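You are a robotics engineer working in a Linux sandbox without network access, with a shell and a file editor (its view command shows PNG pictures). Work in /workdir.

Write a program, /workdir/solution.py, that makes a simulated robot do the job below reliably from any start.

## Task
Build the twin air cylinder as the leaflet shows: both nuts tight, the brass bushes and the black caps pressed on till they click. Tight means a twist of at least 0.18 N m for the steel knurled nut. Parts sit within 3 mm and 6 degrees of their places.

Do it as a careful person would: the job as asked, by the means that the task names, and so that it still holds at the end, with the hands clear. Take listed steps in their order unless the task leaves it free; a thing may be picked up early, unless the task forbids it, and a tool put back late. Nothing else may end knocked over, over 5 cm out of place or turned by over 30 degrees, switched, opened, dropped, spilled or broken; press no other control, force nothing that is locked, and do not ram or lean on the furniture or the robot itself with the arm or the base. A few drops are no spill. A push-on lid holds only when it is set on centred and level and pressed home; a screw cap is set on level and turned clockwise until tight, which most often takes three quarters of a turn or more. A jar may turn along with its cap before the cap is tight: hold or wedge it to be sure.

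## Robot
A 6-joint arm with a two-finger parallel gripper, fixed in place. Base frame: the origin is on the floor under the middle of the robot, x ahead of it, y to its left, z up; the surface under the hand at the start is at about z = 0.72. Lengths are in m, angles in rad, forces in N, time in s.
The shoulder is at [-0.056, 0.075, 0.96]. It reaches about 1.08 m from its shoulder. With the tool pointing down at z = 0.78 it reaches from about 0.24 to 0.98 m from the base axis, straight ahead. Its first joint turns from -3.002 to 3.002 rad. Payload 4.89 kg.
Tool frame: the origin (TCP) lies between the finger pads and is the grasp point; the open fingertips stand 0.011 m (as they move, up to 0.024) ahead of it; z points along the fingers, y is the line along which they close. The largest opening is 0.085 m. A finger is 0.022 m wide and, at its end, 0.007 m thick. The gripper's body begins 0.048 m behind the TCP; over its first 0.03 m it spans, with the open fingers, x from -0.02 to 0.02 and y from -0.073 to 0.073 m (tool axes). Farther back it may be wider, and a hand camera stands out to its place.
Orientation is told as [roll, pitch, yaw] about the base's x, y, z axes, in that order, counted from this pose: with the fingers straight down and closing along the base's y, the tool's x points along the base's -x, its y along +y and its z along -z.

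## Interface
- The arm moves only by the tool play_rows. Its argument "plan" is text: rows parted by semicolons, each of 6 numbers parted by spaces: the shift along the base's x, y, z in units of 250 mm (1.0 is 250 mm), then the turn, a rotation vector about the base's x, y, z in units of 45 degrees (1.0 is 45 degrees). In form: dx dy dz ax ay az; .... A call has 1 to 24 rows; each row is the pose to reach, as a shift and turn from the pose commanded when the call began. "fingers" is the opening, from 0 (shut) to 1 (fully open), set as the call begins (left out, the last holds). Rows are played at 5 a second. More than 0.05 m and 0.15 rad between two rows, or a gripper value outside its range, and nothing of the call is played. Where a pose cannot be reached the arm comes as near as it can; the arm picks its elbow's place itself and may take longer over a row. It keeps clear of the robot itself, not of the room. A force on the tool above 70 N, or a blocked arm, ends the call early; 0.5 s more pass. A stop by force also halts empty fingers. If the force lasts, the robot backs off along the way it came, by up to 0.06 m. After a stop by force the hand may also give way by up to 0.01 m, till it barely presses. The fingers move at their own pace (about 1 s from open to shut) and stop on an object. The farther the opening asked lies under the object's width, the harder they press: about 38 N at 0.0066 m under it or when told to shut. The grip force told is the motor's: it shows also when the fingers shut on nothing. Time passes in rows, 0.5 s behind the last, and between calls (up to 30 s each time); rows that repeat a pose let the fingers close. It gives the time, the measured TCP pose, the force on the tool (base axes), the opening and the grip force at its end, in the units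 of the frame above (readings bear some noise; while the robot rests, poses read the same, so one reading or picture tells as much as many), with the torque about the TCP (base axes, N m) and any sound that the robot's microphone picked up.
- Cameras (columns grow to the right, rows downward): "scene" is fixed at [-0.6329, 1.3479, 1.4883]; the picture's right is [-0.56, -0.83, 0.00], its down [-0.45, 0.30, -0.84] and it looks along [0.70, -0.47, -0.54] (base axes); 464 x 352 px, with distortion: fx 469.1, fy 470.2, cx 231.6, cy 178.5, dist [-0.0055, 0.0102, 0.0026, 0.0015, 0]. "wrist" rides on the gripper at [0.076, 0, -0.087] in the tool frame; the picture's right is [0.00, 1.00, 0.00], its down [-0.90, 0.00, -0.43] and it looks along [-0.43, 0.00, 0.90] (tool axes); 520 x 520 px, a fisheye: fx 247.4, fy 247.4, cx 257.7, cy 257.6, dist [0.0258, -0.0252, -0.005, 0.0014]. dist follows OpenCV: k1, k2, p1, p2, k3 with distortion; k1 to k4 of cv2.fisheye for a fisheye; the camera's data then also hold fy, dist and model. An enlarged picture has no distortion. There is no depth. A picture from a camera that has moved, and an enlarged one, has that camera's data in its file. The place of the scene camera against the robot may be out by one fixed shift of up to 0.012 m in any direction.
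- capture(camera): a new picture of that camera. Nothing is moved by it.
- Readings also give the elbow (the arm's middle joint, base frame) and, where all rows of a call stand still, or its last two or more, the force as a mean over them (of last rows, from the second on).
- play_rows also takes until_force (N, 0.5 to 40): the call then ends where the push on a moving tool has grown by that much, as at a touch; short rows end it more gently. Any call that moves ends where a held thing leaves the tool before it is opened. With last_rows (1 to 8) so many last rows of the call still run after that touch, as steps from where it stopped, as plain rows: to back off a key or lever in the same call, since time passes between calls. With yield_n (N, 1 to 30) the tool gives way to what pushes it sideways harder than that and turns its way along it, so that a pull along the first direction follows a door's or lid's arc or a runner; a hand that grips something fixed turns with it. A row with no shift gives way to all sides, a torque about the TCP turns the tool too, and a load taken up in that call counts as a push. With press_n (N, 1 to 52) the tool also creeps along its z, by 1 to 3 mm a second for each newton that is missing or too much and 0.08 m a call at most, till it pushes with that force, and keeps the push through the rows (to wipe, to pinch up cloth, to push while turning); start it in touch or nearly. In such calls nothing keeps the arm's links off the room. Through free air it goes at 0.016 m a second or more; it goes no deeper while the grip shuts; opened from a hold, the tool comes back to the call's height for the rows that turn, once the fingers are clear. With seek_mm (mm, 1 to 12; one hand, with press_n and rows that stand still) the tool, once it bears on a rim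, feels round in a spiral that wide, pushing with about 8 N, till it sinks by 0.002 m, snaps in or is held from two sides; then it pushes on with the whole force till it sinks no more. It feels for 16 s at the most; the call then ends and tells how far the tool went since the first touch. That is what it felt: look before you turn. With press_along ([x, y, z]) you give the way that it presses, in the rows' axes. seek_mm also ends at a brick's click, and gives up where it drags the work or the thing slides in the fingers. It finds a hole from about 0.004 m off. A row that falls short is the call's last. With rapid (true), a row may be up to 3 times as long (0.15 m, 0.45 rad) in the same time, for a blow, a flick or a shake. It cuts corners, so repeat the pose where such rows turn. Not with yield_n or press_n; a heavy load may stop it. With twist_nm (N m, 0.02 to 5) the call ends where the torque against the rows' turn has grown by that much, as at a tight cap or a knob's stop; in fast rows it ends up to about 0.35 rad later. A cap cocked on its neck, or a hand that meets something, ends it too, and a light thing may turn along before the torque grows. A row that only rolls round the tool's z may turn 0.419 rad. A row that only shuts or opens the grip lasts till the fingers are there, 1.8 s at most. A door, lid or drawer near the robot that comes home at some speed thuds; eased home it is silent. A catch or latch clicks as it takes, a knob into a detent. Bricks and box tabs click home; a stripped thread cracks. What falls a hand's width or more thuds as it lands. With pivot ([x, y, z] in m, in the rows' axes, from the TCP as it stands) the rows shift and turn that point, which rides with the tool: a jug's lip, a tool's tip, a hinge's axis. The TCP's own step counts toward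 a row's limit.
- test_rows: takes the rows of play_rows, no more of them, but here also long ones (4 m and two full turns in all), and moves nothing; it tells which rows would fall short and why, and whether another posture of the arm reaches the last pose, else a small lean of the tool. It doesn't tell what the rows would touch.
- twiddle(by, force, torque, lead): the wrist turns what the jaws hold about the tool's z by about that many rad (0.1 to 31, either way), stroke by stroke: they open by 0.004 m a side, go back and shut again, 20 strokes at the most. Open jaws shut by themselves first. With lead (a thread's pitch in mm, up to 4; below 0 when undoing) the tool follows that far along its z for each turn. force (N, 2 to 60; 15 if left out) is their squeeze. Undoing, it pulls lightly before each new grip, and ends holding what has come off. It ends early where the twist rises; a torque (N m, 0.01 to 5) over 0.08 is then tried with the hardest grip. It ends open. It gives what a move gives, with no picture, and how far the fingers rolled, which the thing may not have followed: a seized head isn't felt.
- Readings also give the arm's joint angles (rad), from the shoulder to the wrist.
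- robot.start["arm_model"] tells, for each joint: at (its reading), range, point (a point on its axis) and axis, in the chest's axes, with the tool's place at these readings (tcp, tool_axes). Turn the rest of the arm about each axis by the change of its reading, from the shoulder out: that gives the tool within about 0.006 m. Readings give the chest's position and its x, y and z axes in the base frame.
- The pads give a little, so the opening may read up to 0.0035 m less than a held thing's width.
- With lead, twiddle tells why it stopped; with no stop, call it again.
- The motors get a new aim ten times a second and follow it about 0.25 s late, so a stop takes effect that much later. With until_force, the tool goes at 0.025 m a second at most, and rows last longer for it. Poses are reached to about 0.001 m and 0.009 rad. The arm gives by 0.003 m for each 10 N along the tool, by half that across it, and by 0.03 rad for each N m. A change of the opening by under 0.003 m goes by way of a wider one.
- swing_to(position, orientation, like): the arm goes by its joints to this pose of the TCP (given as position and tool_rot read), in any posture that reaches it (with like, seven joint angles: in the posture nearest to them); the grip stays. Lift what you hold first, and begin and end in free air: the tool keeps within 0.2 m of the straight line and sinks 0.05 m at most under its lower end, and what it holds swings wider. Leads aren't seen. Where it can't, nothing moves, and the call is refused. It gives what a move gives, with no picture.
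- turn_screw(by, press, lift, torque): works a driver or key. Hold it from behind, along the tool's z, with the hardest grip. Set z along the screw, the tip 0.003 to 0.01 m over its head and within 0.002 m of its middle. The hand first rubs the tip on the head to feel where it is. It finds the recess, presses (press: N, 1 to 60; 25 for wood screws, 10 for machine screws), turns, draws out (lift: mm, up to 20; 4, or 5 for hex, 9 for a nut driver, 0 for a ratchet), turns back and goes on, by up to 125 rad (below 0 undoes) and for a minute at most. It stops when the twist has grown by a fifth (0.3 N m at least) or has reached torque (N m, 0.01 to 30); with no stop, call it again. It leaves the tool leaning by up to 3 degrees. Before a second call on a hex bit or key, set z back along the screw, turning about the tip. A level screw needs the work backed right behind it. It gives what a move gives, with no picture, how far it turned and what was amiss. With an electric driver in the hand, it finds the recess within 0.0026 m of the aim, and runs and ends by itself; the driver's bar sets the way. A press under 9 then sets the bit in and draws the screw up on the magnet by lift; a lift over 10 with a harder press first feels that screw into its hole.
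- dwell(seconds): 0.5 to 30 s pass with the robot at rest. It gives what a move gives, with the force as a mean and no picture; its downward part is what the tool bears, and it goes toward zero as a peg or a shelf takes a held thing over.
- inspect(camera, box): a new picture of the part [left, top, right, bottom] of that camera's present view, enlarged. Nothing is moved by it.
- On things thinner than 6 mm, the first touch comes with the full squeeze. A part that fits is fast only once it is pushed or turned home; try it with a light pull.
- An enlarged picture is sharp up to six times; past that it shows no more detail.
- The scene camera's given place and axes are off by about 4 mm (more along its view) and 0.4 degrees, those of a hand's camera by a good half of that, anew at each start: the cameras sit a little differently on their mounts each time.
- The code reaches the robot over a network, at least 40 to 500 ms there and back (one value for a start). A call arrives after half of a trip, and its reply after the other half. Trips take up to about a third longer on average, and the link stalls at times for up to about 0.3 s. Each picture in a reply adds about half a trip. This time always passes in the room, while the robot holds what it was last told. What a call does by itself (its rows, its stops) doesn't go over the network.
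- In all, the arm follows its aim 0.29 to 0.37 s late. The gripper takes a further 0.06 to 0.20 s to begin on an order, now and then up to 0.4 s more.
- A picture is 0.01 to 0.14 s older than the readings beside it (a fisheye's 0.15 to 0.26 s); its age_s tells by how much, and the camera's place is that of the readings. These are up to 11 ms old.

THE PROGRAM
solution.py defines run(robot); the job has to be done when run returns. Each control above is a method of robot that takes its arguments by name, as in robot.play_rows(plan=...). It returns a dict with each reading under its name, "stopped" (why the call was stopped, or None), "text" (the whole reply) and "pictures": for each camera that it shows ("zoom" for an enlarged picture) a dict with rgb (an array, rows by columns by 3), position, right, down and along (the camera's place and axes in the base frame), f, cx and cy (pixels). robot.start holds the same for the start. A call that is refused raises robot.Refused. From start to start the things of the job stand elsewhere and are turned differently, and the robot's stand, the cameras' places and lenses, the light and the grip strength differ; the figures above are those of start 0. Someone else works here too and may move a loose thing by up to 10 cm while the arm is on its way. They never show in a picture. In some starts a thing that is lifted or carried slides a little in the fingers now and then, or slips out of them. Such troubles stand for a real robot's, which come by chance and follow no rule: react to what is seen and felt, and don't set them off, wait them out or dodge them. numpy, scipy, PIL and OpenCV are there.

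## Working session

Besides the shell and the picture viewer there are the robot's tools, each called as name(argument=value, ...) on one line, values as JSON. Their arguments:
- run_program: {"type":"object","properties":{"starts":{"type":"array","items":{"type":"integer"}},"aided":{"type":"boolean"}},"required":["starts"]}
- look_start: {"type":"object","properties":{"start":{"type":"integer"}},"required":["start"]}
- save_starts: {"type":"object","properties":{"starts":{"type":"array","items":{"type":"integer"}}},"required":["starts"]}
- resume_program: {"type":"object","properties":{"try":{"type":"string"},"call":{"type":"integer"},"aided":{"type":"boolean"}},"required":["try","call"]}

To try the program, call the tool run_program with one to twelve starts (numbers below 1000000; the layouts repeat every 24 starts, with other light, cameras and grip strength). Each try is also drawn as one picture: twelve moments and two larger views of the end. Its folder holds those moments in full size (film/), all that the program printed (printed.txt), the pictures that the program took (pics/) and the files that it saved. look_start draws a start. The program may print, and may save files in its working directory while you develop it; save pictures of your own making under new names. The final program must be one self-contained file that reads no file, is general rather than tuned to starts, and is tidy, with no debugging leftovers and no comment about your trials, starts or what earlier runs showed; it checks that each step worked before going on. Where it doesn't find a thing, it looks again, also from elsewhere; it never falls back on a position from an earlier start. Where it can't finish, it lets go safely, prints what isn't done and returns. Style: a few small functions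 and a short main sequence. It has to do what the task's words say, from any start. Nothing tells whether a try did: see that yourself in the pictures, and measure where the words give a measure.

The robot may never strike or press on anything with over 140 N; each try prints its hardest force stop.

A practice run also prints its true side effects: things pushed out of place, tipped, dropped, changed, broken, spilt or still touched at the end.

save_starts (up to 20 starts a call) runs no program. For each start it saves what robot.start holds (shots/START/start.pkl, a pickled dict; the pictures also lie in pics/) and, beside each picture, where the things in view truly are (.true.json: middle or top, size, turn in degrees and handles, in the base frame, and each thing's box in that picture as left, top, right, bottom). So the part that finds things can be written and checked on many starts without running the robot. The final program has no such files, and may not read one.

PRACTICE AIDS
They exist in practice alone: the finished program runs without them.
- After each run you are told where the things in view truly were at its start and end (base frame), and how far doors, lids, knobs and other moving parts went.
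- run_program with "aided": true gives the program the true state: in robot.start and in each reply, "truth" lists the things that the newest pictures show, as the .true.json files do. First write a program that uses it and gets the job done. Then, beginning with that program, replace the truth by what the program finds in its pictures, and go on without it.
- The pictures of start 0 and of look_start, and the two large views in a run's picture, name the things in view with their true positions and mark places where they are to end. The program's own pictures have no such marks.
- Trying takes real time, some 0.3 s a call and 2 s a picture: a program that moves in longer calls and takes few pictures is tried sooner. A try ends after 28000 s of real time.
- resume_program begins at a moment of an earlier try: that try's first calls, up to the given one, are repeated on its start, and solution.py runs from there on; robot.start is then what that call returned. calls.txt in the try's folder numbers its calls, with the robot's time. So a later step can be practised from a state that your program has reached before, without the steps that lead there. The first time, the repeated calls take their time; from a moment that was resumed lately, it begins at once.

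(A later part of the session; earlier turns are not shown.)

```bash
cd /workdir && cat src/b_vision.py
```

```text
# ---------------------------------------------------------------- pictures

def camera_pose(picture):
    axes = np.array([picture["right"], picture["down"], picture["along"]]).T
    return frame(1000 * np.array(picture["position"]), Rotation.from_matrix(axes).as_rotvec())


def sample(image, pixels):
    """The image's values at the pixels (an array of rows of points), 0 outside it."""
    return cv2.remap(image, np.clip(pixels, -9, 9999).astype(np.float32), None, cv2.INTER_LINEAR)


def edge_field(image):
    """Each pixel's edge direction as a doubled angle: length 1 on an edge, near 0 on a plain face."""
    dx, dy = (cv2.Scharr(image, cv2.CV_32F, *order, scale=1 / 32) for order in ((1, 0), (0, 1)))
    power = (dx * dx + dy * dy).sum(2)
    grain = max(1.0, 9 * np.percentile(power[power > 1e-4], 35)) if power.max() > 1e-4 else 1.0
    return np.dstack([(dx * dx - dy * dy).sum(2), 2 * (dx * dy).sum(2)]) / (power + grain)[..., None], grain


def doubled(normals):
    return np.stack([normals[..., 0] ** 2 - normals[..., 1] ** 2, 2 * normals[..., 0] * normals[..., 1]], -1)


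class View:
    """A picture with its camera's pose and the solids (shape, pose) of the hand that may hide things."""

    def __init__(self, picture, pose, screens=()):
        self.picture, self.pose, self.screens = picture, pose, list(screens)
        self.rgb = np.asarray(picture["rgb"], np.float32)
        self.size = np.array(self.rgb.shape[1::-1])
        if picture.get("model") == "fisheye":
            self.size[1] = picture["cy"] + 0.15 * picture["f"]      # the fingers fill the rest
        self.image = cv2.GaussianBlur(16 * np.sqrt(self.rgb + 10), (0, 0), 0.8)
        self.field, grain = edge_field(self.image)
        self.grain = np.sqrt(grain)

    def project(self, points):
        return project(self.picture, apply(inv(self.pose), points))

    def scale(self, point):
        """Pixels for each mm at that point."""
        return norm(self.project(point + self.pose[:3, 0]) - self.project(point))

    def shows(self, points):
        pixels = self.project(points)
        inside = ((pixels > 3) & (pixels < self.size - 4)).all(-1)
        return inside & (unit(points - self.pose[:3, 3]) @ self.pose[:3, 2] > 0.52)

    def edges(self, thing, others=()):
        """The thing's edge points and directions, in its own frame, that this view should show."""
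        eye = self.pose[:3, 3]
        points, directions = thing.shape.edges(apply(inv(thing.pose), eye))
        placed = apply(thing.pose, points)
        seen = self.shows(placed)
        for shape, pose in self.screens + [(other.shape, other.pose) for other in others if other is not thing]:
            if seen.any():
                seen[seen] = ~shape.hides(apply(inv(pose), placed[seen]), apply(inv(pose), eye))
        return points[seen], directions[seen]

    def share_of(self, colour, points):
        """The share of the points that are seen in that colour."""
        red, green, blue = sample(self.rgb, self.project(points)[None])[0].T + 4
        grey = (blue > 0.62 * red) & (blue < 1.5 * red)
        dark = green < 0.58 * np.percentile(self.rgb[::8, ::8, 1], 75)
        tests = {"any": True, "red": red > 1.45 * green, "blue": blue > 1.55 * red,
                 "brass": blue < 0.86 * red, "shaded brass": blue < 0.58 * red,
                 "grey": grey, "black": grey & dark, "pale": grey & ~dark & (blue > 0.72 * red)}
        return np.mean(tests[colour])

    def has_colour(self, thing):
        points = thing.shape.skin
        upper = points[points[:, 2] > 0.5 * thing.height] * (0.8, 0.8, 1)
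        return self.share_of(thing.kind.colour, apply(thing.pose, upper)) > 0.45

    def trace(self, points, directions):
        """The pixels of edge points and the normals of their edges."""
        pixels = self.project(points)
        return pixels, unit(self.project(points + 0.1 * directions) - pixels)[..., ::-1] * (1, -1)

    def nearest_edges(self, pixels, normals, span):
        """How far along each normal a true edge lies, and how much to trust it (0 for none)."""
        steps = np.arange(-np.ceil(span) - 1, np.ceil(span) + 1.1, 0.5)
        across = pixels[:, None] + normals[:, None] * steps[:, None]
        along = (normals[:, ::-1] * (1, -1))[:, None]
        profile = sum(sample(self.image, across + k * along) for k in (-1.5, 0, 1.5)) / 3
        slope = norm(profile[:, 2:] - profile[:, :-2], axis=2)
        before, here, after = slope[:, :-2], slope[:, 1:-1], slope[:, 2:]
        aligned = (sample(self.field, across[:, 2:-2]) * doubled(normals)[:, None]).sum(2) > 0.4
        merit = ((here > before) & (here >= after) & aligned) * np.sqrt(here) * np.exp(-2 * (steps[2:-2] / span) ** 2)
        best = np.arange(len(pixels)), merit.argmax(1)
        bend = np.minimum(before[best] - 2 * here[best] + after[best], -1e-6)
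        offsets = steps[2:-2][best[1]] + np.clip(0.25 * (before[best] - after[best]) / bend, -0.3, 0.3)
        return offsets, (merit[best] > 0) * np.minimum(here[best] / (5 * self.grain), 1)


def project(lens, points):
    """The pixels of points given in the camera's frame."""
    flat = points[..., :2] / np.maximum(points[..., 2:], 1.0)
    radius = np.maximum(norm(flat, axis=-1, keepdims=True), 1e-9)
    if lens.get("model") == "fisheye":
        angle = np.arctan(radius)
        flat = flat * angle * np.polyval([*lens["dist"][::-1], 1], angle ** 2) / radius
    elif "dist" in lens:
        flat = flat * (1 + lens["dist"][0] * radius ** 2 + lens["dist"][1] * radius ** 4)
    return flat * (lens["f"], lens.get("fy", lens["f"])) + (lens["cx"], lens["cy"])


def nudge(twist):
    """A shift (first three numbers) and a turn (last three)."""
    return frame(twist[:3], twist[3:])


def edge_equations(view, pose, edges, span, movers):
    """Linear equations for small twists, in the movers' axes, that bring model edges onto true ones."""
    points, directions = apply(pose, edges[0]), edges[1] @ pose[:3, :3].T
    pixels, normals = view.trace(points, directions)
    reach = max(2.0, span * view.scale(points.mean(0)))
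    offsets, trust = view.nearest_edges(pixels, normals, reach)
    slopes = [((view.project(apply(about(mover, nudge(twist)), points)) - pixels) * normals).sum(1) / 1e-4
              for mover in movers for twist in 1e-4 * np.eye(6)]
    return np.transpose(slopes), offsets, trust, np.full(len(points), reach / 4)


def solve(equations, give, so_far=0):
    """Robust least squares, with the equations that it meets; give tells how far each unknown may stray."""
    slopes, offsets, trust, tolerance = (np.concatenate(column) for column in zip(*equations))
    slopes, change = slopes * give, np.zeros(len(give))
    for softness in (4, 2, 1, 1, 1):
        weight = trust / (1 + ((offsets - slopes @ change) / (softness * tolerance)) ** 2) / (2 * tolerance) ** 2
        change = np.linalg.solve((slopes.T * weight) @ slopes + np.eye(len(give)),
                                 (slopes.T * weight) @ offsets - so_far / np.maximum(give, 1e-9))
    return change * give, (trust > 0) & (abs(offsets - slopes @ change) < 2 * tolerance)


def snap(view, pose, edges, axes, slack):
    """The best few of a grid of poses, within the slack along and about each of the axes."""
    points, directions = (column[::1 + len(column) // 200] for column in edges)
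    arms = [norm(np.cross(apply(inv(axes) @ pose, points), axis), axis=1) for axis in np.eye(3)]
    lever, scale = np.r_[1, 1, 1, np.percentile(arms, 80, axis=1)], view.scale(apply(pose, points.mean(0)))
    step = max(0.6, 1.2 / scale)
    while np.prod(2 * np.floor(slack * lever / step) + 1) > 3000:
        step *= 1.15
    grid = np.array(list(product(*(range(-most, most + 1) for most in np.int32(slack * lever / step)))))
    poses = about(axes, np.array([nudge(twist) for twist in grid * step / lever])) @ pose
    turns = poses[:, :3, :3].transpose(0, 2, 1)
    pixels, normals = view.trace(points @ turns + poses[:, None, :3, 3], directions @ turns)
    field = cv2.GaussianBlur(view.field, (0, 0), 0.45 * step * scale)
    order = np.argsort(-(sample(field, pixels) * doubled(normals)).sum((1, 2)))
    for _ in range(8):
        if len(order):
            yield poses[order[0]]
            order = order[abs(grid[order] - grid[order[0]]).max(1) > max(1, 1.5 / step)]


def refine(view, pose, edges, axes, give):
    """The share of the edges that are really there, and the pose that fits them best."""
    total = np.zeros(6)
    for span in (1.5, 0.8, 0.4, 0.3):
        twist, found = solve([edge_equations(view, pose, edges, span, [axes])], give, total)
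        pose, total = about(axes, nudge(twist)) @ pose, total + twist
    points = apply(pose, edges[0])
    patches = np.round(view.project(points) / view.scale(points.mean(0)) / 4) @ (1, 1j)
    return (found.mean() + len(set(patches[found])) / len(set(patches))) / 2, pose


def locate(thing, view, slack, others=(), axes=None, enough=0.58):
    """Corrects the thing's pose. Returns the share of its edges found: 0 for too few, None if it is hidden."""
    axes, slack = frame(thing.middle) if axes is None else axes, np.array(slack, float)
    edges = view.edges(thing, others)
    if len(edges[0]) < 20:
        return None
    share, pose = refine(view, thing.pose, edges, axes, slack)
    for start in snap(view, thing.pose, edges, axes, slack):
        edges = view.edges(Thing(thing.kind, start), [other for other in others if other is not thing])
        if len(edges[0]) >= 20:
            rival = refine(view, start, edges, axes, slack)
            share, pose = rival if rival[0] > share + 0.03 else (share, pose)
        if not 0.35 < share < 0.8:
            break
    if share < enough:
        return 0
    thing.pose = pose
    return share


def rough_mount(thing, views, others, reach):
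    """The twists of the thing and of the camera that explain where each view by itself shows the thing."""
    seen = [Thing(thing.kind, thing.pose) for _ in views]
    slack = (reach, reach, reach / 2, 0, 0, 0.02)
    shares = [locate(each, view, slack, others, enough=0) or 0 for each, view in zip(seen, views)]
    equations = [(np.c_[thing.pose[:3, :3], view.pose[:3, :3]], (each.pose - thing.pose)[:3, 3],
                  [share ** 4] * 3, [0.3] * 3) for each, view, share in zip(seen, views, shares)]
    return np.c_[solve(equations, np.repeat((10, 4), 3))[0].reshape(2, 3), np.zeros((2, 3))].ravel()


def fit_mount(thing, views, others):
    """Refines a standing thing's pose together with the camera's; returns the camera's correction."""
    correction, total = np.eye(4), np.zeros(12)
    give = np.array([20, 20, 20, 0, 0, 0.05, 4, 4, 4, 0.01, 0.01, 0.01])
    for span in (14, 5, 1.5, 1, 0.7, 0.5, 0.4, 0.4):
        if span > 2:
            twists = rough_mount(thing, views, others, span)
        else:
            equations = [edge_equations(view, thing.pose, view.edges(thing, others), span, [thing.pose, view.pose])
                         for view in views]
            twists, _ = solve(equations, give, total)
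        thing.pose, correction = thing.pose @ nudge(twists[:6]), correction @ inv(nudge(twists[6:]))
        total += twists
        for view in views:
            view.pose = view.pose @ inv(nudge(twists[6:]))
    return correction


class Chart:
    """A picture redrawn from straight above, level by level, to search for outlines."""

    def __init__(self, view, middle, radius):
        self.view, self.middle, self.radius, self.levels = view, middle, radius, {}

    def level(self, cell, height):
        if (cell, height) not in self.levels:
            spots = lattice(self.middle + height * UP, self.radius, 8 * cell)
            pixels, shown = (cv2.resize(np.float32(values), None, fx=8, fy=8)
                             for values in (self.view.project(spots), self.view.shows(spots)))
            self.levels[cell, height] = edge_field(sample(self.view.image, pixels))[0] * (shown > 0.99)[..., None]
        return self.levels[cell, height]

    def match(self, cell, points, directions):
        """How well these edges fit at each place."""
        size = round(2 * self.radius / cell)
        total = np.zeros((size, size), np.float32)
        for (x, y, z), normal in zip(np.int32(np.round(points / cell)), unit(directions[:, 1::-1] * (1, -1))):
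            window = self.level(cell, z * cell)[max(0, y):size + min(0, y), max(0, x):size + min(0, x)]
            agreement = cv2.transform(window, doubled(normal)[None])
            total[max(0, -y):size - max(0, y), max(0, -x):size - max(0, x)] += agreement
        return total / len(points)

    def guesses(self, kind, rest):
        """Where a thing of this kind may be that rests this way, likeliest first."""
        points, directions = kind.shape.edges(apply(inv(rest), 600 * UP))
        outline = apply(rest, points)[:, :2]
        span = norm(outline, axis=1).max()
        cell = 1.5 if span < 50 else 3 if span < 150 else 6
        chosen = np.flatnonzero(abs(directions @ rest[2, :3]) < 0.9)
        chosen = np.sort(chosen[np.unique(np.round(outline[chosen] / cell), axis=0, return_index=True)[1]])
        points, directions = (column[chosen[::1 + len(chosen) // 80]] for column in (points, directions))
        sweep = 1.3 if kind is LEAFLET else np.pi if abs(rest[2, 2]) < 0.9 else 0 if Thing(kind).round else np.pi / 2
        poses = [spin(yaw) @ rest for yaw in spaced(-sweep, sweep, 1.6 * cell / span)]
        best, which = 0, 0
        for index, pose in enumerate(poses):
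            score = self.match(cell, apply(pose, points), directions @ pose[:3, :3].T)
            best, which = np.maximum(best, score), np.where(score > best, index, which)
        peaks = (best > (0.3 if kind is LEAFLET else 0.48)) & (best == cv2.dilate(best, np.ones((15, 15))))
        found = zip(best[peaks], lattice(self.middle, self.radius, cell)[peaks], which[peaks])
        return [(score, Thing(kind, frame(place) @ poses[index]))
                for score, place, index in sorted(found, key=lambda peak: -peak[0])]
```

```bash
cd /workdir && cat src/d_bench.py
```

```text
# ---------------------------------------------------------------- the bench

class Bench:
    """What is known of the things on the table, and what the hand holds."""

    def __init__(self, robot):
        self.arm = Arm(robot)
        self.table = 720.0
        self.leaflet, self.base, self.rack = Thing(LEAFLET), Thing(BASE), Thing(RACK)
        self.parts = [Thing(kind, seat=seat) for kind in PARTS for seat in kind.seats]
        self.held = self.hold = self.width = None       # the thing in the hand, its pose there and its width
        picture = robot.start["pictures"]["scene"]
        self.scene = View(picture, camera_pose(picture))
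        along, eye = self.scene.pose[:3, 2:].T
        self.centre = eye + along * (self.table - eye[2]) / along[2]
        self.footprints = [self.centre]

    def all(self, kind):
        return [part for part in self.parts if part.kind is kind]

    def known(self, but=None):
        things = (self.leaflet, self.base, self.rack, *self.parts)
        return [thing for thing in things if thing.known and thing is not but]

    def loose(self):
        return [thing for thing in (self.base, self.rack, *self.parts) if not thing.fitted and thing is not self.held]

    def missing(self):
        return [thing for thing in self.loose() if not thing.known]

    def face(self, thing):
        """What the thing is seen by: the base is hidden once the head is on."""
        head = self.all(HEAD)[0]
        return head if thing is self.base and head.fitted else thing

    def obstacles(self, but=None):
        return np.vstack([np.zeros((0, 3))] + [thing.skin for thing in self.known(but)])

    def seat(self, part):
        return self.base.pose @ frame((part.seat, 0, part.kind.level))

    def on_guide(self, part):
        return part.known and part.upright and apart(part.pose, self.seat(part)) < 6

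    def put(self, thing, pose, known=True):
        """Notes where the thing is; what is fitted goes with the base."""
        thing.pose, thing.known, thing.propped = pose, known, False
        for part in self.parts:
            if part.fitted:
                part.pose, part.known = self.seat(part), self.base.known

    def on_table(self, place):
        """Whether the place lies well between things that were seen to stand on the table."""
        outline = cv2.convexHull(np.float32(np.vstack(self.footprints)[:, :2]))
        return cv2.pointPolygonTest(outline, tuple(map(float, place[:2])), True) > 25

    def room(self, tools, opening, obstacles, least=0, loaded=False):
        """The smallest gap that arm, hand and load keep at these tool poses; negative out of reach."""
        hand, room = hand_shape(round(opening)), 30
        for tool in tools:
            spare, _, roll, links = self.arm.links.solve(tool)
            heights = apply(tool, hand.corners)[:, 2] - self.table
            if spare < 4 or abs(roll) > 2.92 or heights.min() < 1.5:
                return -99
            near = obstacles[norm(obstacles - apply(tool, (0, 0, -40)), axis=1) < 210]
            gaps = [hand.gap(apply(inv(tool), near)), heights[hand.corners[:, 2] < -30] - 5]
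            gaps += [link_gap(link, obstacles, self.table) - 12 for link in links]
            if loaded:
                gaps.append(self.held.bulk.gap(apply(inv(tool @ self.hold), near)))
            room = np.hstack(gaps).min(initial=room)
            if room < least:
                break
        return room

    def lowest(self, tool):
        """The height over the table of the fingertips or of what they hold."""
        load = apply(tool @ self.hold, self.held.bulk.skin)[:, 2] if self.held else []
        return np.min(load, initial=tool[2, 3] - 28) - self.table

    def way(self, goal, opening):
        """The three legs of a clear way: up, across and down to the goal."""
        links, obstacles, ends = self.arm.links, self.obstacles(self.held), (self.arm.aim, goal)

        def room(tools, least):
            return self.room(tools, opening, obstacles, least, bool(self.held))

        first, last = (room([end], -99) - 1 for end in ends)
        for wanted, height, spare in product((11, 5, 0.5), range(105, 380, 20), (6, 50, 110)):
            up, down = (links.climb(end, height - self.lowest(end)) for end in ends)
            across = [up[-1], links.drawn_in(up[-1], spare), links.drawn_in(down[-1], spare), down[-1]]
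            legs = ((across, wanted), (down, min(wanted, last)), (up, min(wanted, first)))
            if all(room(links.through(leg, 16), least) >= least for leg, least in legs):
                return up, across, down[::-1]
        raise Trouble("there is no clear way for the arm")

    def travel(self, goal, opening=None):
        legs = self.way(goal, max(opening or 0, self.arm.opening))
        self.arm.play([pose for leg in legs for pose in self.arm.links.through(leg) + leg[-1:]], opening)
        self.check_hold()

    def holding(self):
        return bool(self.held) and abs(self.arm.opening - self.width) < 4

    def hangs_askew(self):
        """Whether the fingers, in free air, still have the thing, though not as they took it."""
        with suppress(Trouble):
            self.arm.play([self.arm.aim])
        clear = norm(self.obstacles(self.held) - apply(self.arm.pose, PADS), axis=1).min() > 20
        return clear and self.arm.opening > 5 and self.lowest(self.arm.pose) > 15

    def check_hold(self):
        if self.held and not self.holding():
            raise Trouble(f"the {self.held.kind.name} is not in the fingers")

    def look(self, points=None, margin=8):
        view = self.arm.look(points, margin)
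        if self.held:
            self.held.pose = self.arm.pose @ self.hold
        return view

    def check(self, thing, slack):
        """Looks whether the thing is about where it should be, and corrects its pose."""
        return locate(thing, self.look(thing.skin, 14), slack, self.known())


def link_gap(link, obstacles, table):
    start, end, radius = link
    low = min(start[2], end[2]) - radius
    offsets = obstacles[obstacles[:, 2] > low - 45] - start
    along = np.clip(offsets @ (end - start) / norm(end - start) ** 2, 0, 1)
    return (norm(offsets - along[:, None] * (end - start), axis=1) - radius).min(initial=low - table)


# ---------------------------------------------------------------- finding things

def slack_on_table(thing, distance):
    turn = 0 if thing.same_all_round else 2 * distance / thing.length
    return distance, distance, *((3, 0.05, 0.05) if thing.propped else (0, 0, 0)), turn


def find_leaflet(bench):
    """It leans back on a stand, about facing the scene camera."""
    facing = spin(bearing(bench.scene.pose[:3, 2]) - np.pi / 2) @ frame(turn=(np.pi / 3, 0, 0))
    guesses = Chart(bench.scene, bench.centre, 816).guesses(LEAFLET, facing)
    guesses = [guess for _, guess in guesses if norm(guess.pose[:3, 3] - bench.centre) < 560][:6]
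    if guesses:
        best = max(guesses, key=lambda guess: locate(guess, bench.scene, slack_on_table(guess, 12), enough=0) or 0)
        bench.put(bench.leaflet, best.pose)


def vantage(bench, place, yaw):
    """The tool pose with the camera high over the place."""
    links = bench.arm.links
    over = frame(np.r_[place[:2], bench.table + 350], (bearing(place - links.shoulder) + yaw) * UP)
    return links.drawn_in(over @ DOWNWARD @ frame((-bench.arm.mount[0, 3], 0, 0)), 25)


def vantages(bench):
    """Two passes over the table, along different arcs round the robot."""
    shoulder = bench.arm.links.shoulder
    middle = bearing(bench.centre - shoulder)
    side = 1 if wrapped(bearing(bench.arm.pose[:3, 3] - shoulder) - middle) > 0 else -1
    for radius, yaw, angles in ((740, 1.57, np.linspace(0.6, -0.6, 5)), (620, -1.57, np.linspace(-0.8, 0.8, 6)),
                                (860, -2.4, np.linspace(0.7, -0.7, 6))):
        for angle in angles:
            yield vantage(bench, shoulder + apply(spin(middle + side * angle), (radius, 0, 0)), yaw)


def wanted_as(bench, guess):
    """The missing thing that the guess may be."""
    return next((thing for thing in bench.missing() if bench.face(thing).kind is guess.kind), None)


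def is_new(bench, guess, view):
    """Whether a thing of this kind is missing, and no known thing explains what is seen there."""
    eye, (foot, top) = view.pose[:3, 3], guess.heights
    crown = np.r_[guess.middle[:2], top - 3]
    behind = eye + (crown - eye) * (eye[2] - foot - 1) / (eye[2] - crown[2]) + ring(0, 7, 0, 6)[0]
    return wanted_as(bench, guess) and not any(
        (thing.shape.gap(apply(inv(thing.pose), [crown, guess.middle, *guess.skin])) < -4).any()
        or thing.shape.hides(apply(inv(thing.pose), behind), apply(inv(thing.pose), eye)).mean() > 0.4
        for thing in bench.known())


def likeness(bench, guess, view):
    lying = guess.propped or (guess.round and not guess.same_all_round)
    enough = 0.76 if lying else 0.66 if guess.length < 40 else 0.56
    slack = slack_on_table(guess, 6 + 0.03 * apart(guess.pose, view.pose) * guess.same_all_round)
    share = locate(guess, view, slack, bench.known(), enough=enough)
    plain = share and len(view.edges(guess, bench.known())[0]) > 0.75 * len(view.edges(guess)[0])
    return share - 0.1 * guess.propped if plain and view.shows(guess.skin).all() and view.has_colour(guess) else 0


def adopt(bench, guess, view):
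    thing = wanted_as(bench, guess)
    pose = guess.pose if thing.kind is guess.kind else raised(guess.pose, -guess.kind.level)
    if thing is bench.base and thing.pose is not None and pose[:3, 0] @ thing.pose[:3, 0] < 0:
        pose = pose @ spin(np.pi)
    bench.put(thing, pose)
    thing.view, thing.propped = view, guess.propped


def lookalikes(bench, guess, eye):
    """Poses in which a lying part would look much the same from afar: a short one turned, a long one propped up."""
    along, ray, middle = guess.pose[:3, 2 if guess.round else 0], eye - guess.middle, frame(guess.middle)
    if guess.length < 40 and not guess.same_all_round:
        yield from (Thing(guess.kind, about(middle, spin(yaw)) @ guess.pose) for yaw in ALL_ROUND[3::3])
    if wanted_as(bench, guess).kind in PARTS and guess.length > 80 and abs(along[2]) < 0.5:
        for rise in (-42, -18, 18, 42):
            pose = about(middle, frame(turn=np.cross(along, UP) * rise / guess.length)) @ guess.pose
            sunk = guess.heights[0] - Thing(guess.kind, pose).heights[0]
            yield Thing(guess.kind, frame(ray * sunk / ray[2]) @ pose, propped=True)


def guesses_in(bench, wide, fallen):
    """Where the missing things may be, the plates and the likeliest first."""
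    table = Chart(wide, np.r_[wide.pose[:2, 3], bench.table], 408)
    tops = {top: Chart(wide, apply(top.pose, top.shape.corners[-1] * UP), 168)
            for top in bench.known() if fallen and top.kind in (BASE, RACK, HEAD)}
    found = []
    for kind, height in {(face.kind, face.kind.level * face.fitted) for face in map(bench.face, bench.missing())}:
        for rest in ways_to_rest(kind, fallen and not height) if fallen or kind is not ROD else []:
            found += table.guesses(kind, raised(rest, height))
            found += [(score, guess) for top, chart in tops.items() for score, guess in chart.guesses(kind, rest)
                      if kind in PARTS and top.shape.gap(apply(inv(top.pose), guess.middle) * (1, 1, 0)) < 6]
    found.sort(key=lambda pair: pair[1].round - pair[0])
    guesses = [guess for _, guess in found if bench.arm.links.may_reach(guess.middle) and wide.has_colour(guess)]
    if not fallen:
        return guesses
    return [each for guess in guesses for each in (guess, *lookalikes(bench, guess, wide.pose[:3, 3]))]


def review(bench, wide):
    """Corrects the leaflet's pose, and forgets the loose things that are seen not to be in their places."""
    if bench.leaflet.known and wide.shows(bench.leaflet.skin).mean() > 0.3:
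        locate(bench.leaflet, wide, (36, 36, 0, 0, 0, 0.04))
    for thing in bench.loose():
        face = bench.face(thing)
        if thing.known and apart(thing.pose, wide.pose) < 250 and wide.shows(face.skin).all():
            if locate(Thing(face.kind, face.pose), wide, slack_on_table(face, 12), bench.known(face), enough=0.4) == 0:
                bench.put(thing, thing.pose, known=False)


def scan(bench, fallen):
    """Takes a wide picture, then a close one of each place where a missing thing may be."""
    wide = bench.look()
    review(bench, wide)
    guesses = guesses_in(bench, wide, fallen)
    while guesses:
        first = guesses.pop(0)
        if is_new(bench, first, wide):
            view = bench.look(first.skin)
            batch = [first] + [guess for guess in guesses if (first.round or guess.kind is first.kind)
                               and view.shows(guess.skin).all() and is_new(bench, guess, wide)]
            shares = {guess: likeness(bench, guess, view) for guess in batch}
            for guess in sorted(batch, key=shares.get, reverse=True):
                if shares[guess] and is_new(bench, guess, view):
                    adopt(bench, guess, view)
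            guesses = [guess for guess in guesses if guess not in batch]
    scan_rack(bench, wide)


def scan_rack(bench, wide):
    for hole in RACK_HOLES if bench.rack.known else ():
        guess = Thing(ROD, bench.rack.pose @ frame((hole, 0, 5)))
        taken = any(rod.known and apart(rod.pose, guess.pose) < 20 for rod in bench.all(ROD))
        if wanted_as(bench, guess) and not taken and wide.shows(guess.skin).all():
            view = bench.look(guess.skin)
            if locate(guess, view, (3, 3, 0, 0, 0, 0), bench.known(), enough=0.5):
                adopt(bench, guess, view)


def confirm(bench, thing):
    """Looks from elsewhere at a part that seems to lie off the known table: it may be something on the floor."""
    if thing.kind in PARTS and not bench.on_table(thing.middle):
        bench.travel(vantage(bench, thing.middle, 2.4))
        thing.known = bool(bench.check(thing, slack_on_table(thing, 8)))


def search(bench, near=None, needed=None):
    """Looks for what is missing, first near the place given. Low parts that are not needed yet may stay hidden."""
    close_by = [] if near is None else [vantage(bench, near + (shift, shift, 0), yaw)
                                        for shift, yaw in ((0, 1.57), (60, 0.3), (-60, -1.57))]
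    for count, pose in enumerate(close_by + list(vantages(bench))):
        sought, fallen = bench.missing(), near is not None or count > 10
        if (sought or not (count or bench.held)) and bench.room([pose], 85, bench.obstacles(bench.held)) > 5:
            bench.travel(pose, None if bench.held else 85)
            scan(bench, fallen)
            for thing in (thing for thing in sought if thing.known):
                if fallen:
                    confirm(bench, thing)
                else:
                    bench.footprints.append(thing.skin)
    if any(thing is needed or thing.height > 50 for thing in bench.missing()):
        raise NotFound("not found: " + ", ".join(thing.kind.name for thing in bench.missing()))


def views_round(bench, thing):
    """Close pictures of the thing from several sides."""
    links, place, obstacles = bench.arm.links, thing.pose[:3, 3], bench.obstacles()
    for yaw, lean, aside, distance in ((2.2, 0, 60, 190), (1.0, 0.35, 0, 210), (-0.2, 0, -60, 190),
                                       (-1.2, -0.3, 0, 220), (-2.1, 0, 0, 190)):
        facing = frame(place, (bearing(place) + yaw) * UP) @ tilt(lean) @ DOWNWARD @ frame((0, aside, -distance))
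        poses = (links.drawn_in(facing @ frame((0, 0, -more)), 15 + more / 2) for more in range(0, 160, 30))
        pose = next((pose for pose in poses if bench.room([pose], 85, obstacles) > 18), None)
        if pose is not None:
            bench.travel(pose, 85)
            yield bench.look(thing.skin)


def calibrate(bench):
    """Learns from pictures of the base how the camera sits and how high the table is."""
    arm, base, others = bench.arm, bench.base, bench.known(bench.base)
    if not base.known:
        raise Lost(base, "has not been found")
    views = list(views_round(bench, base))
    correction = fit_mount(base, views, others)
    if not all(locate(Thing(BASE, base.pose), view, (1, 1, 1, 0, 0, 0), others, enough=0.55) for view in views):
        raise Lost(base)
    arm.mount, rise = arm.mount @ correction, base.pose[2, 3] - bench.table
    bench.table += rise
    for thing in others:
        thing.pose = raised(thing.pose, rise)
        if thing.view:
            corrected = View(thing.view.picture, thing.view.pose @ correction)
            locate(thing, corrected, slack_on_table(thing, 8), bench.known(), enough=0.45)
```

```bash
cd /workdir && cat src/e_steps.py
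```

```text
# ---------------------------------------------------------------- picking up and putting down

@dataclass
class Grasp:
    tool: np.ndarray
    width: float
    opening: float
    hold: np.ndarray                # the thing's pose in the tool frame once the fingers have shut
    drop: float                     # the length of the way down to it
    via: np.ndarray = None          # where to put the thing down for a better grasp


def anchor_of(thing):
    """The point that the lowest corners of the fingers are to have between them."""
    if thing.upright:
        return apply(thing.pose, thing.kind.grip * UP)
    x, y, z = apply(thing.pose, np.clip((thing.kind.grip + thing.height) / 2, 19, 60) * UP)
    return np.array([x, y, max(thing.heights[0] + 3, z - 13)])


def closing_lines(thing):
    """The hand's headings in which it can take the thing, each with the thing's width."""
    if thing.same_all_round:
        return [(yaw, thing.kind.width) for yaw in ALL_ROUND]
    widths = {0: BASE.width} if thing.kind is BASE else {1: thing.kind.width, 2: thing.height}
    return [(bearing(thing.pose[:3, axis]) + side, width) for axis, width in widths.items()
            for side in (-np.pi / 2, np.pi / 2) if abs(thing.pose[2, axis]) < 0.7 and width < 60]


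def grasp_of(thing, yaw, width, lean, skew, cant, offset):
    """A grasp that leans about its closing line; a skew or canted one turns the thing as the fingers shut."""
    anchor, pose, closing = anchor_of(thing), thing.pose, spin(yaw)[:3, 1]
    anchor += closing * ((thing.middle - anchor) @ closing)
    if thing.same_all_round:
        pose = about(frame(anchor), spin(yaw + np.pi / 2 - bearing(pose[:3, 1]))) @ pose
    across = max([*pose[:3, :3].T, *-pose[:3, :3].T], key=closing.dot)
    pose = about(frame(anchor), frame(turn=np.cross(across, closing))) @ pose
    opening = min(85, width / np.cos(skew) + 28 * abs(np.tan(skew)) + (9 if cant or offset else 14))
    rise = 11 * (abs(np.sin(lean)) + np.cos(lean)) + (opening / 2 + 5) * abs(cant)
    pad = frame(anchor, yaw * UP) @ frame((offset, 0, rise))
    hand = tilt(lean) @ DOWNWARD @ frame((0, 0, 11 - fingertip(width)))
    misfit = about(frame((thing.middle - pad[:3, 3]) * UP), frame(turn=(cant, 0, 0))) @ spin(skew)
    return Grasp(pad @ misfit @ hand, width, opening, inv(pad @ hand) @ pose, thing.heights[1] - anchor[2] + 22)


def shuts_on(thing, grasp):
    """Whether nothing of the thing keeps the fingers from shutting to the width."""
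    return not thing.round or hand_shape(round(grasp.width) + 3).gap(apply(grasp.hold, thing.shape.skin)).min() > 0


def grasp_styles(thing):
    """Leans, skews, cants and offsets across the fingers, the simplest first."""
    leans = (0, 0.1, 0.2, 0.32, 0.45, 0.58, 0.7, 0.8, 0.9)
    skews, cants, reach, costs = [0], [0], 0.45, (1, 2, 3, 0.03)
    if thing.kind in (HEAD, YOKE):
        skews = (0, 0.2, 0.4, 0.6, 0.8) if thing.kind is YOKE else (0, 0.2, 0.4, 0.6)
        cants, reach, costs = (0, 0.1, 0.2), 0.12, (1, 2, 8, 0.06)
    elif abs(thing.pose[2, 2]) < 0.9:
        skews, cants = (0, 0.2, 0.4), (0, 0.15, 0.3)
    styles = product(leans, skews, cants, [offset for offset in (0, 2, 8, 20, 45) if offset < reach * thing.length])
    return [list(product(*({-size, size} for size in style))) for style in sorted(styles, key=np.array(costs).dot)]


def ease(bench, tool, drop, opening, obstacles, roll=None):
    """How good it is to come down to this tool pose: much room and little turning; negative if there is no room."""
    links, over = bench.arm.links, raised(tool, drop)
    room = bench.room([tool], opening, obstacles)
    if room >= 1.5:
        way = links.through([tool] + links.climb(over, bench.table + 200 - over[2, 3]), 16)
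        room = min(room, bench.room(way, opening, obstacles, 1.5))
    turn = links.roll(tool) - (bench.arm.joints[-1] if roll is None else roll)
    return -1 if room < 1.5 else min(room, 14) + 0.4 * (6 - abs(turn))


def free_spots(bench, thing):
    """Places on the table that are roomy, near the thing and well within reach."""
    obstacles, links = bench.obstacles(thing), bench.arm.links
    spots = [spot for spot in lattice(np.r_[bench.centre[:2], bench.table], 600, 30).reshape(-1, 3)
             if bench.on_table(spot) and links.solve(frame(spot + 100 * UP) @ DOWNWARD)[0] > 60]
    wanted = 70 + np.ptp(thing.skin[:, :2], axis=0).max() / 2

    def cost(spot):
        return norm(spot - thing.middle) / 8 - min(wanted, norm((obstacles - spot)[:, :2], axis=1).min())

    return sorted(spots, key=cost)[:8]


def rests_for(kind, hold, tilts):
    """The resting poses, with these tilts, that a hand can give a thing that it holds so."""
    return [resting(kind, tilt(angle)) for angle in tilts if slant(tilt(angle) @ inv(hold)) > 2.24]


def righting(thing):
    """The tilts to give the thing next: upright, or halfway there."""
    return [0] if slant(thing.pose) < 2 and abs(thing.pose[2, 1]) < 0.7 else [-np.pi / 2, np.pi / 2]


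def can_be_retaken(bench, thing, obstacles):
    """Whether the next grasp is to be had: a straight one if the thing stands, else one that rights it."""
    leans, least = ([0], 6) if thing.upright else ([-0.8, 0.8], 0)
    grasps = (grasp_of(thing, *closing, lean, 0, 0, 0) for closing in closing_lines(thing) for lean in leans)
    return any(rests_for(thing.kind, grasp.hold, righting(thing))
               and ease(bench, grasp.tool, grasp.drop, grasp.opening, obstacles) > least for grasp in grasps)


def free_place(bench, thing, spots, hold, tilts):
    """A pose at one of the spots and with one of the tilts in which the hand can leave the thing."""
    obstacles = bench.obstacles(thing)
    for spot, rest in product(spots, rests_for(thing.kind, hold, tilts)):
        poses = [frame(spot, yaw * UP) @ rest for yaw in ALL_ROUND]
        merits = np.array([ease(bench, pose @ inv(hold), 60, thing.kind.width + 14, obstacles)
                           if thing.shape.gap(apply(inv(pose), obstacles)).min() > 20 else -1 for pose in poses])
        for index in np.argsort(-merits):
            if merits[index] > 8 and can_be_retaken(bench, Thing(thing.kind, poses[index]), obstacles):
                return poses[index]
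    return None


def plan_grasp(bench, thing):
    """A grasp for fitting; else one to stand the thing up, or to turn it halfway there; else one to get it out."""
    obstacles = np.vstack([bench.obstacles(thing), thing.skin[norm(thing.skin - anchor_of(thing), axis=1) > 55]])
    spots, lines = free_spots(bench, thing), closing_lines(thing)
    for tilts, styles in product((righting(thing), (np.pi / 2, -np.pi / 2, np.pi)), grasp_styles(thing)):
        lean, *misfits = np.abs(styles[0])
        usable = thing.upright and lean <= 0.35 * (thing.kind in (ROD, BASE)) and not any(misfits)
        grasps = [grasp_of(thing, *closing, *style) for closing in lines for style in styles]
        grasps = [grasp for grasp in grasps if rests_for(thing.kind, grasp.hold, tilts) and shuts_on(thing, grasp)]
        merits = np.array([ease(bench, grasp.tool, grasp.drop, grasp.opening, obstacles) for grasp in grasps])
        for index in np.argsort(-merits)[:min(8, np.count_nonzero(merits > 0))]:
            grasp = grasps[index]
            grasp.via = None if usable else free_place(bench, thing, spots, grasp.hold, tilts)
            if usable or grasp.via is not None:
                return grasp
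    raise Lost(thing, "cannot be grasped where it seems to be")


def look_closely(bench, thing):
    """Corrects the thing's pose, and makes sure that it does not lie the other way up."""
    view, slack, others = bench.look(thing.skin, 14), slack_on_table(thing, 6), bench.known(thing)
    flipped = Thing(thing.kind, thing.pose @ frame(thing.height * UP) @ tilt(np.pi))
    share = locate(thing, view, slack, others, enough=0.5 if thing.kind is BARREL else 0.58) or 0
    if thing.kind in ONE_WAY_UP and (locate(flipped, view, slack, others) or 0) > share + 0.08:
        thing.pose = flipped.pose
        raise Trouble(f"the {thing.kind.name} lies the other way up")
    if not share:
        raise Lost(thing)


def pick_up(bench, thing):
    if not thing.known:
        raise Lost(thing)
    arm, grasp, planned = bench.arm, plan_grasp(bench, thing), thing.pose
    bench.travel(raised(grasp.tool, grasp.drop), grasp.opening)
    look_closely(bench, thing)
    tool = thing.pose @ inv(planned) @ grasp.tool
    if bench.room([raised(tool, 2)], grasp.opening, bench.obstacles(thing), -99) < -1:
        raise Trouble(f"the {thing.kind.name} calls for another grasp")
    arm.settle(raised(tool, grasp.drop - 15))
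    if not arm.lower(tool) and (arm.pose - tool)[2, 3] > 2:
        raise Lost(thing)
    arm.grip(0)
    bench.held, bench.hold, bench.width = thing, inv(arm.pose) @ tool @ grasp.hold, grasp.width
    bench.hold[1, 3] = grasp.hold[1, 3]
    bench.check_hold()
    return grasp


def measure_hold(bench, also=()):
    """Looks how the thing sits in the fingers; the picture also covers the points given."""
    arm, thing = bench.arm, bench.held
    view = bench.look(np.vstack([apply(arm.pose @ bench.hold, thing.shape.skin), *also]), 12)
    pads = arm.pose @ frame(PADS)
    for slack in ((2, 0.5, 2, 0.005, 0.03, 0.005), (7, 0.5, 9, 0.005, 0.2, 0.005), (12, 0.5, 16, 0.005, 0.6, 0.005)):
        if (locate(thing, view, slack, bench.known(), pads, enough=0.5) or 0) > 0.78:
            break
    bench.hold = inv(arm.pose) @ thing.pose
    return view


def let_go(bench, height):
    arm = bench.arm
    arm.grip(bench.width + 9)
    bench.held = None
    arm.lift(max(5, height - bench.lowest(arm.aim)))


def put_down(bench, pose):
    arm, thing = bench.arm, bench.held
    bench.travel(raised(pose, 30) @ inv(bench.hold))
    measure_hold(bench)
    arm.move(raised(pose, 20) @ inv(bench.hold), 10)
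    for rows in [7] + 8 * [3]:
        if arm.press(5, rows) < 1:
            break
    bench.put(thing, pose)
    let_go(bench, thing.heights[1] - bench.table + 15)


def take(bench, part):
    """Picks the part up as it is needed, by way of the table if it is far off or has fallen over."""
    for _ in range(5):
        grasp = pick_up(bench, part)
        bench.arm.lift(grasp.drop)
        bench.check_hold()
        if grasp.via is None:
            return
        put_down(bench, grasp.via)
    raise Trouble(f"no good grasp of the {part.kind.name} was found")


def workable(bench, pose):
    """Whether the upright hand can work all over a base that stands so."""
    facing = spin(bearing(pose[:3, 3])) @ DOWNWARD
    places = [*product(BORES, [0], (100, 280)), *product(TIES, [0], (150, 215))]
    obstacles = bench.obstacles()
    high = obstacles[obstacles[:, 2] > bench.table + 170]
    return bench.room([frame(place) @ facing for place in apply(pose, places)], 40, high) > 10


def base_shift(bench):
    """A short shift that takes the base to a roomy place within reach, and how high to carry it there."""
    base, obstacles = bench.base, bench.obstacles(bench.base)

    def gap(shift):
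        return base.bulk.gap(apply(inv(frame(shift) @ base.pose), obstacles)).min()

    shifts = lattice((0, 0, 0), 192, 12).reshape(-1, 3)
    for shift in sorted(shifts, key=lambda shift: norm(shift) / 2 - min(45, gap(shift))):
        almost_there = frame(shift - 8 * unit(shift)) @ base.pose
        if gap(shift) > 8 and bench.on_table(base.middle + shift) and workable(bench, almost_there):
            for height in (4, 40):
                if min(gap(part + height * UP) for part in spaced(0.2 * shift, shift, 10)) > 8:
                    return shift, height
    raise Trouble("there is no free place within reach for the base")


def bring_base_near(bench):
    arm, base = bench.arm, bench.base
    if workable(bench, base.pose):
        return
    shift, height = base_shift(bench)
    grasp = pick_up(bench, base)
    low = arm.pose
    arm.play(arm.links.through([low, raised(low, height), raised(frame(shift) @ low, height), frame(shift) @ low], 4))
    bench.put(base, frame(shift) @ base.pose)
    let_go(bench, grasp.drop + 10)
    if not bench.check(base, slack_on_table(base, 8)):
        raise Lost(base)


# ---------------------------------------------------------------- fitting

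PITCH = 1.25
TIGHT = 0.18                # N m
SLEEVE_RELEASE = 102        # a sleeve is let go once its foot is inside the barrel
THREAD_START = 128.5        # a nut rests here before it is turned


def check_assembly(bench):
    """Corrects the assembly's pose by its topmost plate."""
    plate = bench.face(bench.base)
    if locate(plate, bench.look(plate.skin, 14), slack_on_table(plate, 5), bench.known()) == 0:
        raise Lost(bench.base)
    bench.put(bench.base, raised(plate.pose, -plate.kind.level))


def over_seat(bench, part, hold, depth, roll=None):
    """The turn of the part on its seat that leaves the hand the most room."""
    turns = [spin(yaw) for yaw in (ALL_ROUND if part.round else EITHER_WAY)]
    seat, obstacles = raised(bench.seat(part), depth - part.kind.level), bench.obstacles(part)
    return max(turns, key=lambda turn: ease(bench, seat @ turn @ inv(hold), part.kind.entry + 35 - depth,
                                            part.kind.width + 9, obstacles, roll))


def line_up(bench, part, depth):
    """Brings the held part just over the place where it goes in."""
    arm, kind = bench.arm, part.kind
    turn = over_seat(bench, part, bench.hold, depth, -2.4 if kind is NUT else None)
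    bench.travel(raised(bench.seat(part) @ turn, kind.entry - kind.level + 35) @ inv(bench.hold))
    check_assembly(bench)
    guide = {ROD: BARREL, SLEEVE: ROD, YOKE: ROD, CAP: ROD}.get(kind)
    guides = [other for other in bench.all(guide) if part.seat in (0, other.seat)]
    view = measure_hold(bench, [other.skin[other.shape.skin[:, 2] > other.height - 25] for other in guides])
    shifts = [(other.pose - bench.seat(other))[:3, 3] for other in guides
              if locate(other, view, (3, 3, 0, 0, 0, 0), bench.known())]
    goal = frame(np.mean(shifts or [np.zeros(3)], axis=0)) @ raised(bench.seat(part) @ turn, kind.entry - kind.level)
    arm.move(raised(goal, 9) @ inv(bench.hold), 15)
    for height in (4, 5.5, 4, 5.5):
        arm.settle(raised(goal, height) @ inv(bench.hold))
        if apart(arm.pose @ bench.hold, goal) < 0.6:
            break


def height_held(bench):
    bench.check_hold()
    return (bench.arm.pose @ bench.hold)[2, 3] - bench.table


def sink(bench, part, depth):
    """Lets the held part down with a light push till it rests at that depth; where it sticks, it feels round."""
    arm, seeks = bench.arm, 2
    for _ in range(20):
        left = height_held(bench) - depth
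        if part.kind is SLEEVE and left < 2:
            return
        if arm.press(8 if part.kind is HEAD else 6, int(np.clip(left / 2.4 - 1, 2, 24))) < 0.7:
            if 2.5 < left < 15 and not arm.clicked:
                measure_hold(bench)         # it may have slid in the fingers
            if arm.clicked or height_held(bench) - depth < 2.5:
                return
            if not seeks:
                break
            arm.press(8, 2, seek_mm=2)
            seeks -= 1
    raise Trouble(f"the {part.kind.name} stopped {height_held(bench) - depth:.1f} mm over its seat")


def press_till_click(bench, part):
    """Pushes harder, also with a higher grip in case the fingertips bear on something."""
    arm = bench.arm
    for force, higher in ((12, 0), (20, 2.5)):
        if not arm.clicked:
            if higher:
                arm.grip(bench.width + 5)
                arm.lift(higher)
                arm.grip(0)
                bench.hold[2, 3] += higher
            arm.press(force, 5)
            arm.press(2, 10)
    if not arm.clicked:
        raise Trouble(f"the {part.kind.name} did not click")


def start_thread(bench):
    arm = bench.arm
    axis = frame((arm.pose @ bench.hold)[:3, 3])
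    arm.play([about(axis, spin(-angle)) @ arm.aim for angle in spaced(0.14, 3, 0.14)], press_n=5, twist_nm=0.15)


def look_on_guide(bench, part, enough):
    """Looks for the part on its seat and over it, and notes where it is; returns its height over the seat."""
    arm, kind, seat = bench.arm, part.kind, bench.seat(part)
    if kind is SLEEVE or apart(arm.pose, seat) > 15:
        over = frame(np.r_[seat[:2, 3], bench.table + 215])
        steep = (over @ spin(yaw) @ DOWNWARD @ frame((-35, 0, 0)) for yaw in ALL_ROUND)
        bench.travel(max(steep, key=lambda tool: ease(bench, tool, 0, 40, bench.obstacles(part))))
    arm.play([arm.aim])
    heights = spaced(65 if kind is SLEEVE else 0, kind.entry - kind.level, 7)
    guesses = [Thing(kind, raised(seat, height)) for height in heights]
    view = bench.look(np.vstack([Thing(kind, seat).skin, guesses[-1].skin]), 14)
    shares = {guess: locate(guess, view, (2, 2, 4, 0, 0, 0.03 * (not part.round)), bench.known(part), enough=enough)
              for guess in guesses}
    found = [guess for guess in guesses if shares[guess] and (part.round or view.has_colour(guess))]
    covers_piston = kind is SLEEVE and view.share_of("shaded brass", apply(seat, ring(0, 9.5, 0, 60)[0])) < 0.055
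    bench.put(part, max(found, key=shares.get).pose if found else seat, known=bool(found or covers_piston))
    return (part.pose - seat)[2, 3] if part.known else np.inf


def check_seated(bench, part):
    kind = part.kind
    height = look_on_guide(bench, part, enough=0.7 if kind is SLEEVE else 0.58)
    if height > {NUT: 10, SLEEVE: 6, ROD: 4.5}.get(kind, 2):
        raise Lost(part)
    if kind in (BUSH, CAP) and not bench.arm.clicked:
        raise Trouble(f"the {kind.name} came loose again")


def fit(bench, part):
    arm, kind = bench.arm, part.kind
    depth = {SLEEVE: SLEEVE_RELEASE, NUT: THREAD_START}.get(kind, kind.level)
    if bench.held or not bench.on_guide(part):
        if not bench.held:
            take(bench, part)
        arm.clicked = False
        line_up(bench, part, depth)
    elif part.pose[2, 3] > bench.table + depth + 2 or kind in (BUSH, CAP) and not arm.clicked:
        pick_up(bench, part)
    if bench.held:
        sink(bench, part, depth)
        if kind in (BUSH, CAP):
            press_till_click(bench, part)
        if kind is NUT:
            start_thread(bench)
        let_go(bench, 140 if kind is BARREL else 182)
        check_seated(bench, part)
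    if kind is NUT:
        run_down(bench, part)
    part.fitted, arm.clicked = True, False
    bench.put(part, bench.seat(part))


# ---------------------------------------------------------------- the nuts

def nut_grasp(bench, nut, roll):
    tool = frame(nut.pose[:3, 3] + 32 * UP) @ DOWNWARD
    return tool @ spin(roll - bench.arm.links.roll(tool))


def nut_gap(bench, nut):
    """How far the nut is seen to be over the head."""
    if not bench.check(nut, (2, 2, 3, 0, 0, 0)):
        raise Lost(nut)
    return (nut.pose - bench.seat(nut))[2, 3]


def reach_for_nut(bench, nut):
    tool = nut_grasp(bench, nut, np.clip(bench.arm.joints[-1], -2.7, 2.7))
    bench.travel(raised(tool, 55), NUT.width + 8)
    nut_gap(bench, nut)
    tool[:3, 3] = nut_grasp(bench, nut, 0)[:3, 3]
    bench.arm.move(raised(tool, 22), 15)
    bench.arm.settle(raised(tool, 16))
    if not bench.arm.lower(tool):
        raise Trouble("the fingers do not get round the nut")


def stroke(bench, nut, turn, step, opening, **options):
    """Winds the open hand back, shuts it and turns the nut clockwise; tells whether the twist rose."""
    arm, start = bench.arm, nut_grasp(bench, nut, -2.7)
    arm.play([start @ spin(angle) for angle in spaced(arm.links.roll(arm.aim) + 2.7, 0, 0.4)], rapid=True)
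    arm.grip(opening)
    screwing = [raised(arm.aim @ spin(angle), -PITCH * angle / (2 * np.pi)) for angle in spaced(0, turn, step)]
    return arm.play(screwing[1:], **options)


def run_down(bench, nut):
    """Screws the nut down till it is just short of the head: one nut alone would lever the head up."""
    reach_for_nut(bench, nut)
    snug = False
    for _ in range(14):
        gap = nut_gap(bench, nut)
        if gap < (2.8 if snug else 1.2):
            bench.arm.lift(60)
            return
        push = {"press_n": 5} if gap > 7 else {}
        snug = stroke(bench, nut, min(5.4, (gap - 0.8) * 2 * np.pi / PITCH), 0.4, NUT.width - 4, twist_nm=0.15, **push)
        bench.arm.grip(NUT.width + 5)
    raise Trouble("the nut does not run down its thread")


def firm_up(arm):
    """Turns on in small steps till the twist, as a running mean, is well over what is asked; returns its peak."""
    twists, peak = [], 0
    while len(twists) < 20 and peak < 1.8 * TIGHT:
        arm.play([arm.aim @ spin(0.05)])
        twists.append(arm.twist)
        peak = max(peak, sum(twists[-4:]) / 4)
    return peak


def tighten(bench, nut):
    """Gives the nut one short stroke; tells whether it is then tight."""
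    arm = bench.arm
    reach_for_nut(bench, nut)
    tight = stroke(bench, nut, 2.4, 0.1, 0, twist_nm=0.2) and firm_up(arm) > 1.3 * TIGHT
    arm.grip(NUT.width + 5)
    if abs(nut_gap(bench, nut)) > 3:
        raise Trouble("the nut does not bear on the head where it should")
    arm.lift(60)
    return tight


def tighten_evenly(bench):
    """Goes from nut to nut, so that the head stays level, till three strokes in a row have ended tight."""
    in_a_row = 0
    for nut in bench.all(NUT)[::-1] * 10:
        in_a_row = in_a_row + 1 if persist(bench, tighten, nut) else 0
        if in_a_row == 3:
            return True
    return False


# ---------------------------------------------------------------- the job

def rise(bench, height):
    """Opens an empty hand a little and takes the hand straight up."""
    arm = bench.arm
    if not bench.held:
        arm.grip(arm.opening + 6)
    arm.play(arm.links.through(arm.links.climb(arm.pose, max(5, height - bench.lowest(arm.pose))), 11))


def set_aside(bench):
    """Puts down what the hand holds."""
    thing = bench.held
    thing.pose = bench.arm.pose @ bench.hold
    place = free_place(bench, thing, free_spots(bench, thing), bench.hold, (0, np.pi / 2, -np.pi / 2, np.pi))
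    if place is None:
        raise Trouble(f"there is no place to put the {thing.kind.name} down")
    put_down(bench, place)


def recover(bench, trouble, afresh):
    """Backs off, and looks for whatever was lost."""
    lost = getattr(trouble, "thing", None)
    if bench.held and not bench.holding():
        if bench.hangs_askew():
            bench.width, afresh = bench.arm.opening, True
        else:
            lost, bench.held = bench.held, None
            lost.pose = bench.arm.pose @ bench.hold
    if lost:
        lost = bench.base if lost.fitted else lost
        bench.put(lost, lost.pose, known=False)
    last_seen = lost.pose if lost and lost.pose is not None else bench.arm.pose
    rise(bench, 187)
    if lost in bench.parts and apart(last_seen, bench.seat(lost)) < 60:
        look_on_guide(bench, lost, enough=0.72)
    search(bench, last_seen[:3, 3], lost)
    if bench.held and afresh:
        set_aside(bench)


def persist(bench, step, *arguments):
    """Does the step, and recovers and tries again if it goes wrong."""
    trouble = None
    for failures in range(12):
        try:
            if trouble:
                print(f"Trying again: {trouble}")
                recover(bench, trouble, afresh=failures % 2 == 0)
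            return step(bench, *arguments)
        except NotFound:
            raise
        except (Trouble, bench.arm.robot.Refused) as latest:
            trouble = latest
    raise trouble


def survey(bench):
    """Finds the things and calibrates the camera, then looks again for any that were missed."""
    find_leaflet(bench)
    with suppress(NotFound):
        persist(bench, search)
    persist(bench, calibrate)
    if bench.missing():
        persist(bench, search)


def withdraw(bench):
    """Puts down what the hand still holds and takes the hand clear."""
    if bench.holding():
        rise(bench, 187)
        set_aside(bench)
    bench.held = None
    rise(bench, 240)


def run(robot):
    bench, tight = Bench(robot), False
    try:
        survey(bench)
        persist(bench, bring_base_near)
        for kind in PARTS:
            for part in bench.all(kind):
                persist(bench, fit, part)
            if kind is NUT:
                tight = tighten_evenly(bench)
    except (Trouble, robot.Refused) as trouble:
        print(f"Stopped: {trouble}.")
    undone = [part.kind.name for part in bench.parts if not part.fitted] + ["tightening the nuts"] * (not tight)
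    print(f"Not done: {', '.join(undone)}." if undone else "The cylinder is built.")
    try:
        withdraw(bench)
    except (Trouble, robot.Refused) as trouble:
        print(f"The hand may not be clear: {trouble}")
```

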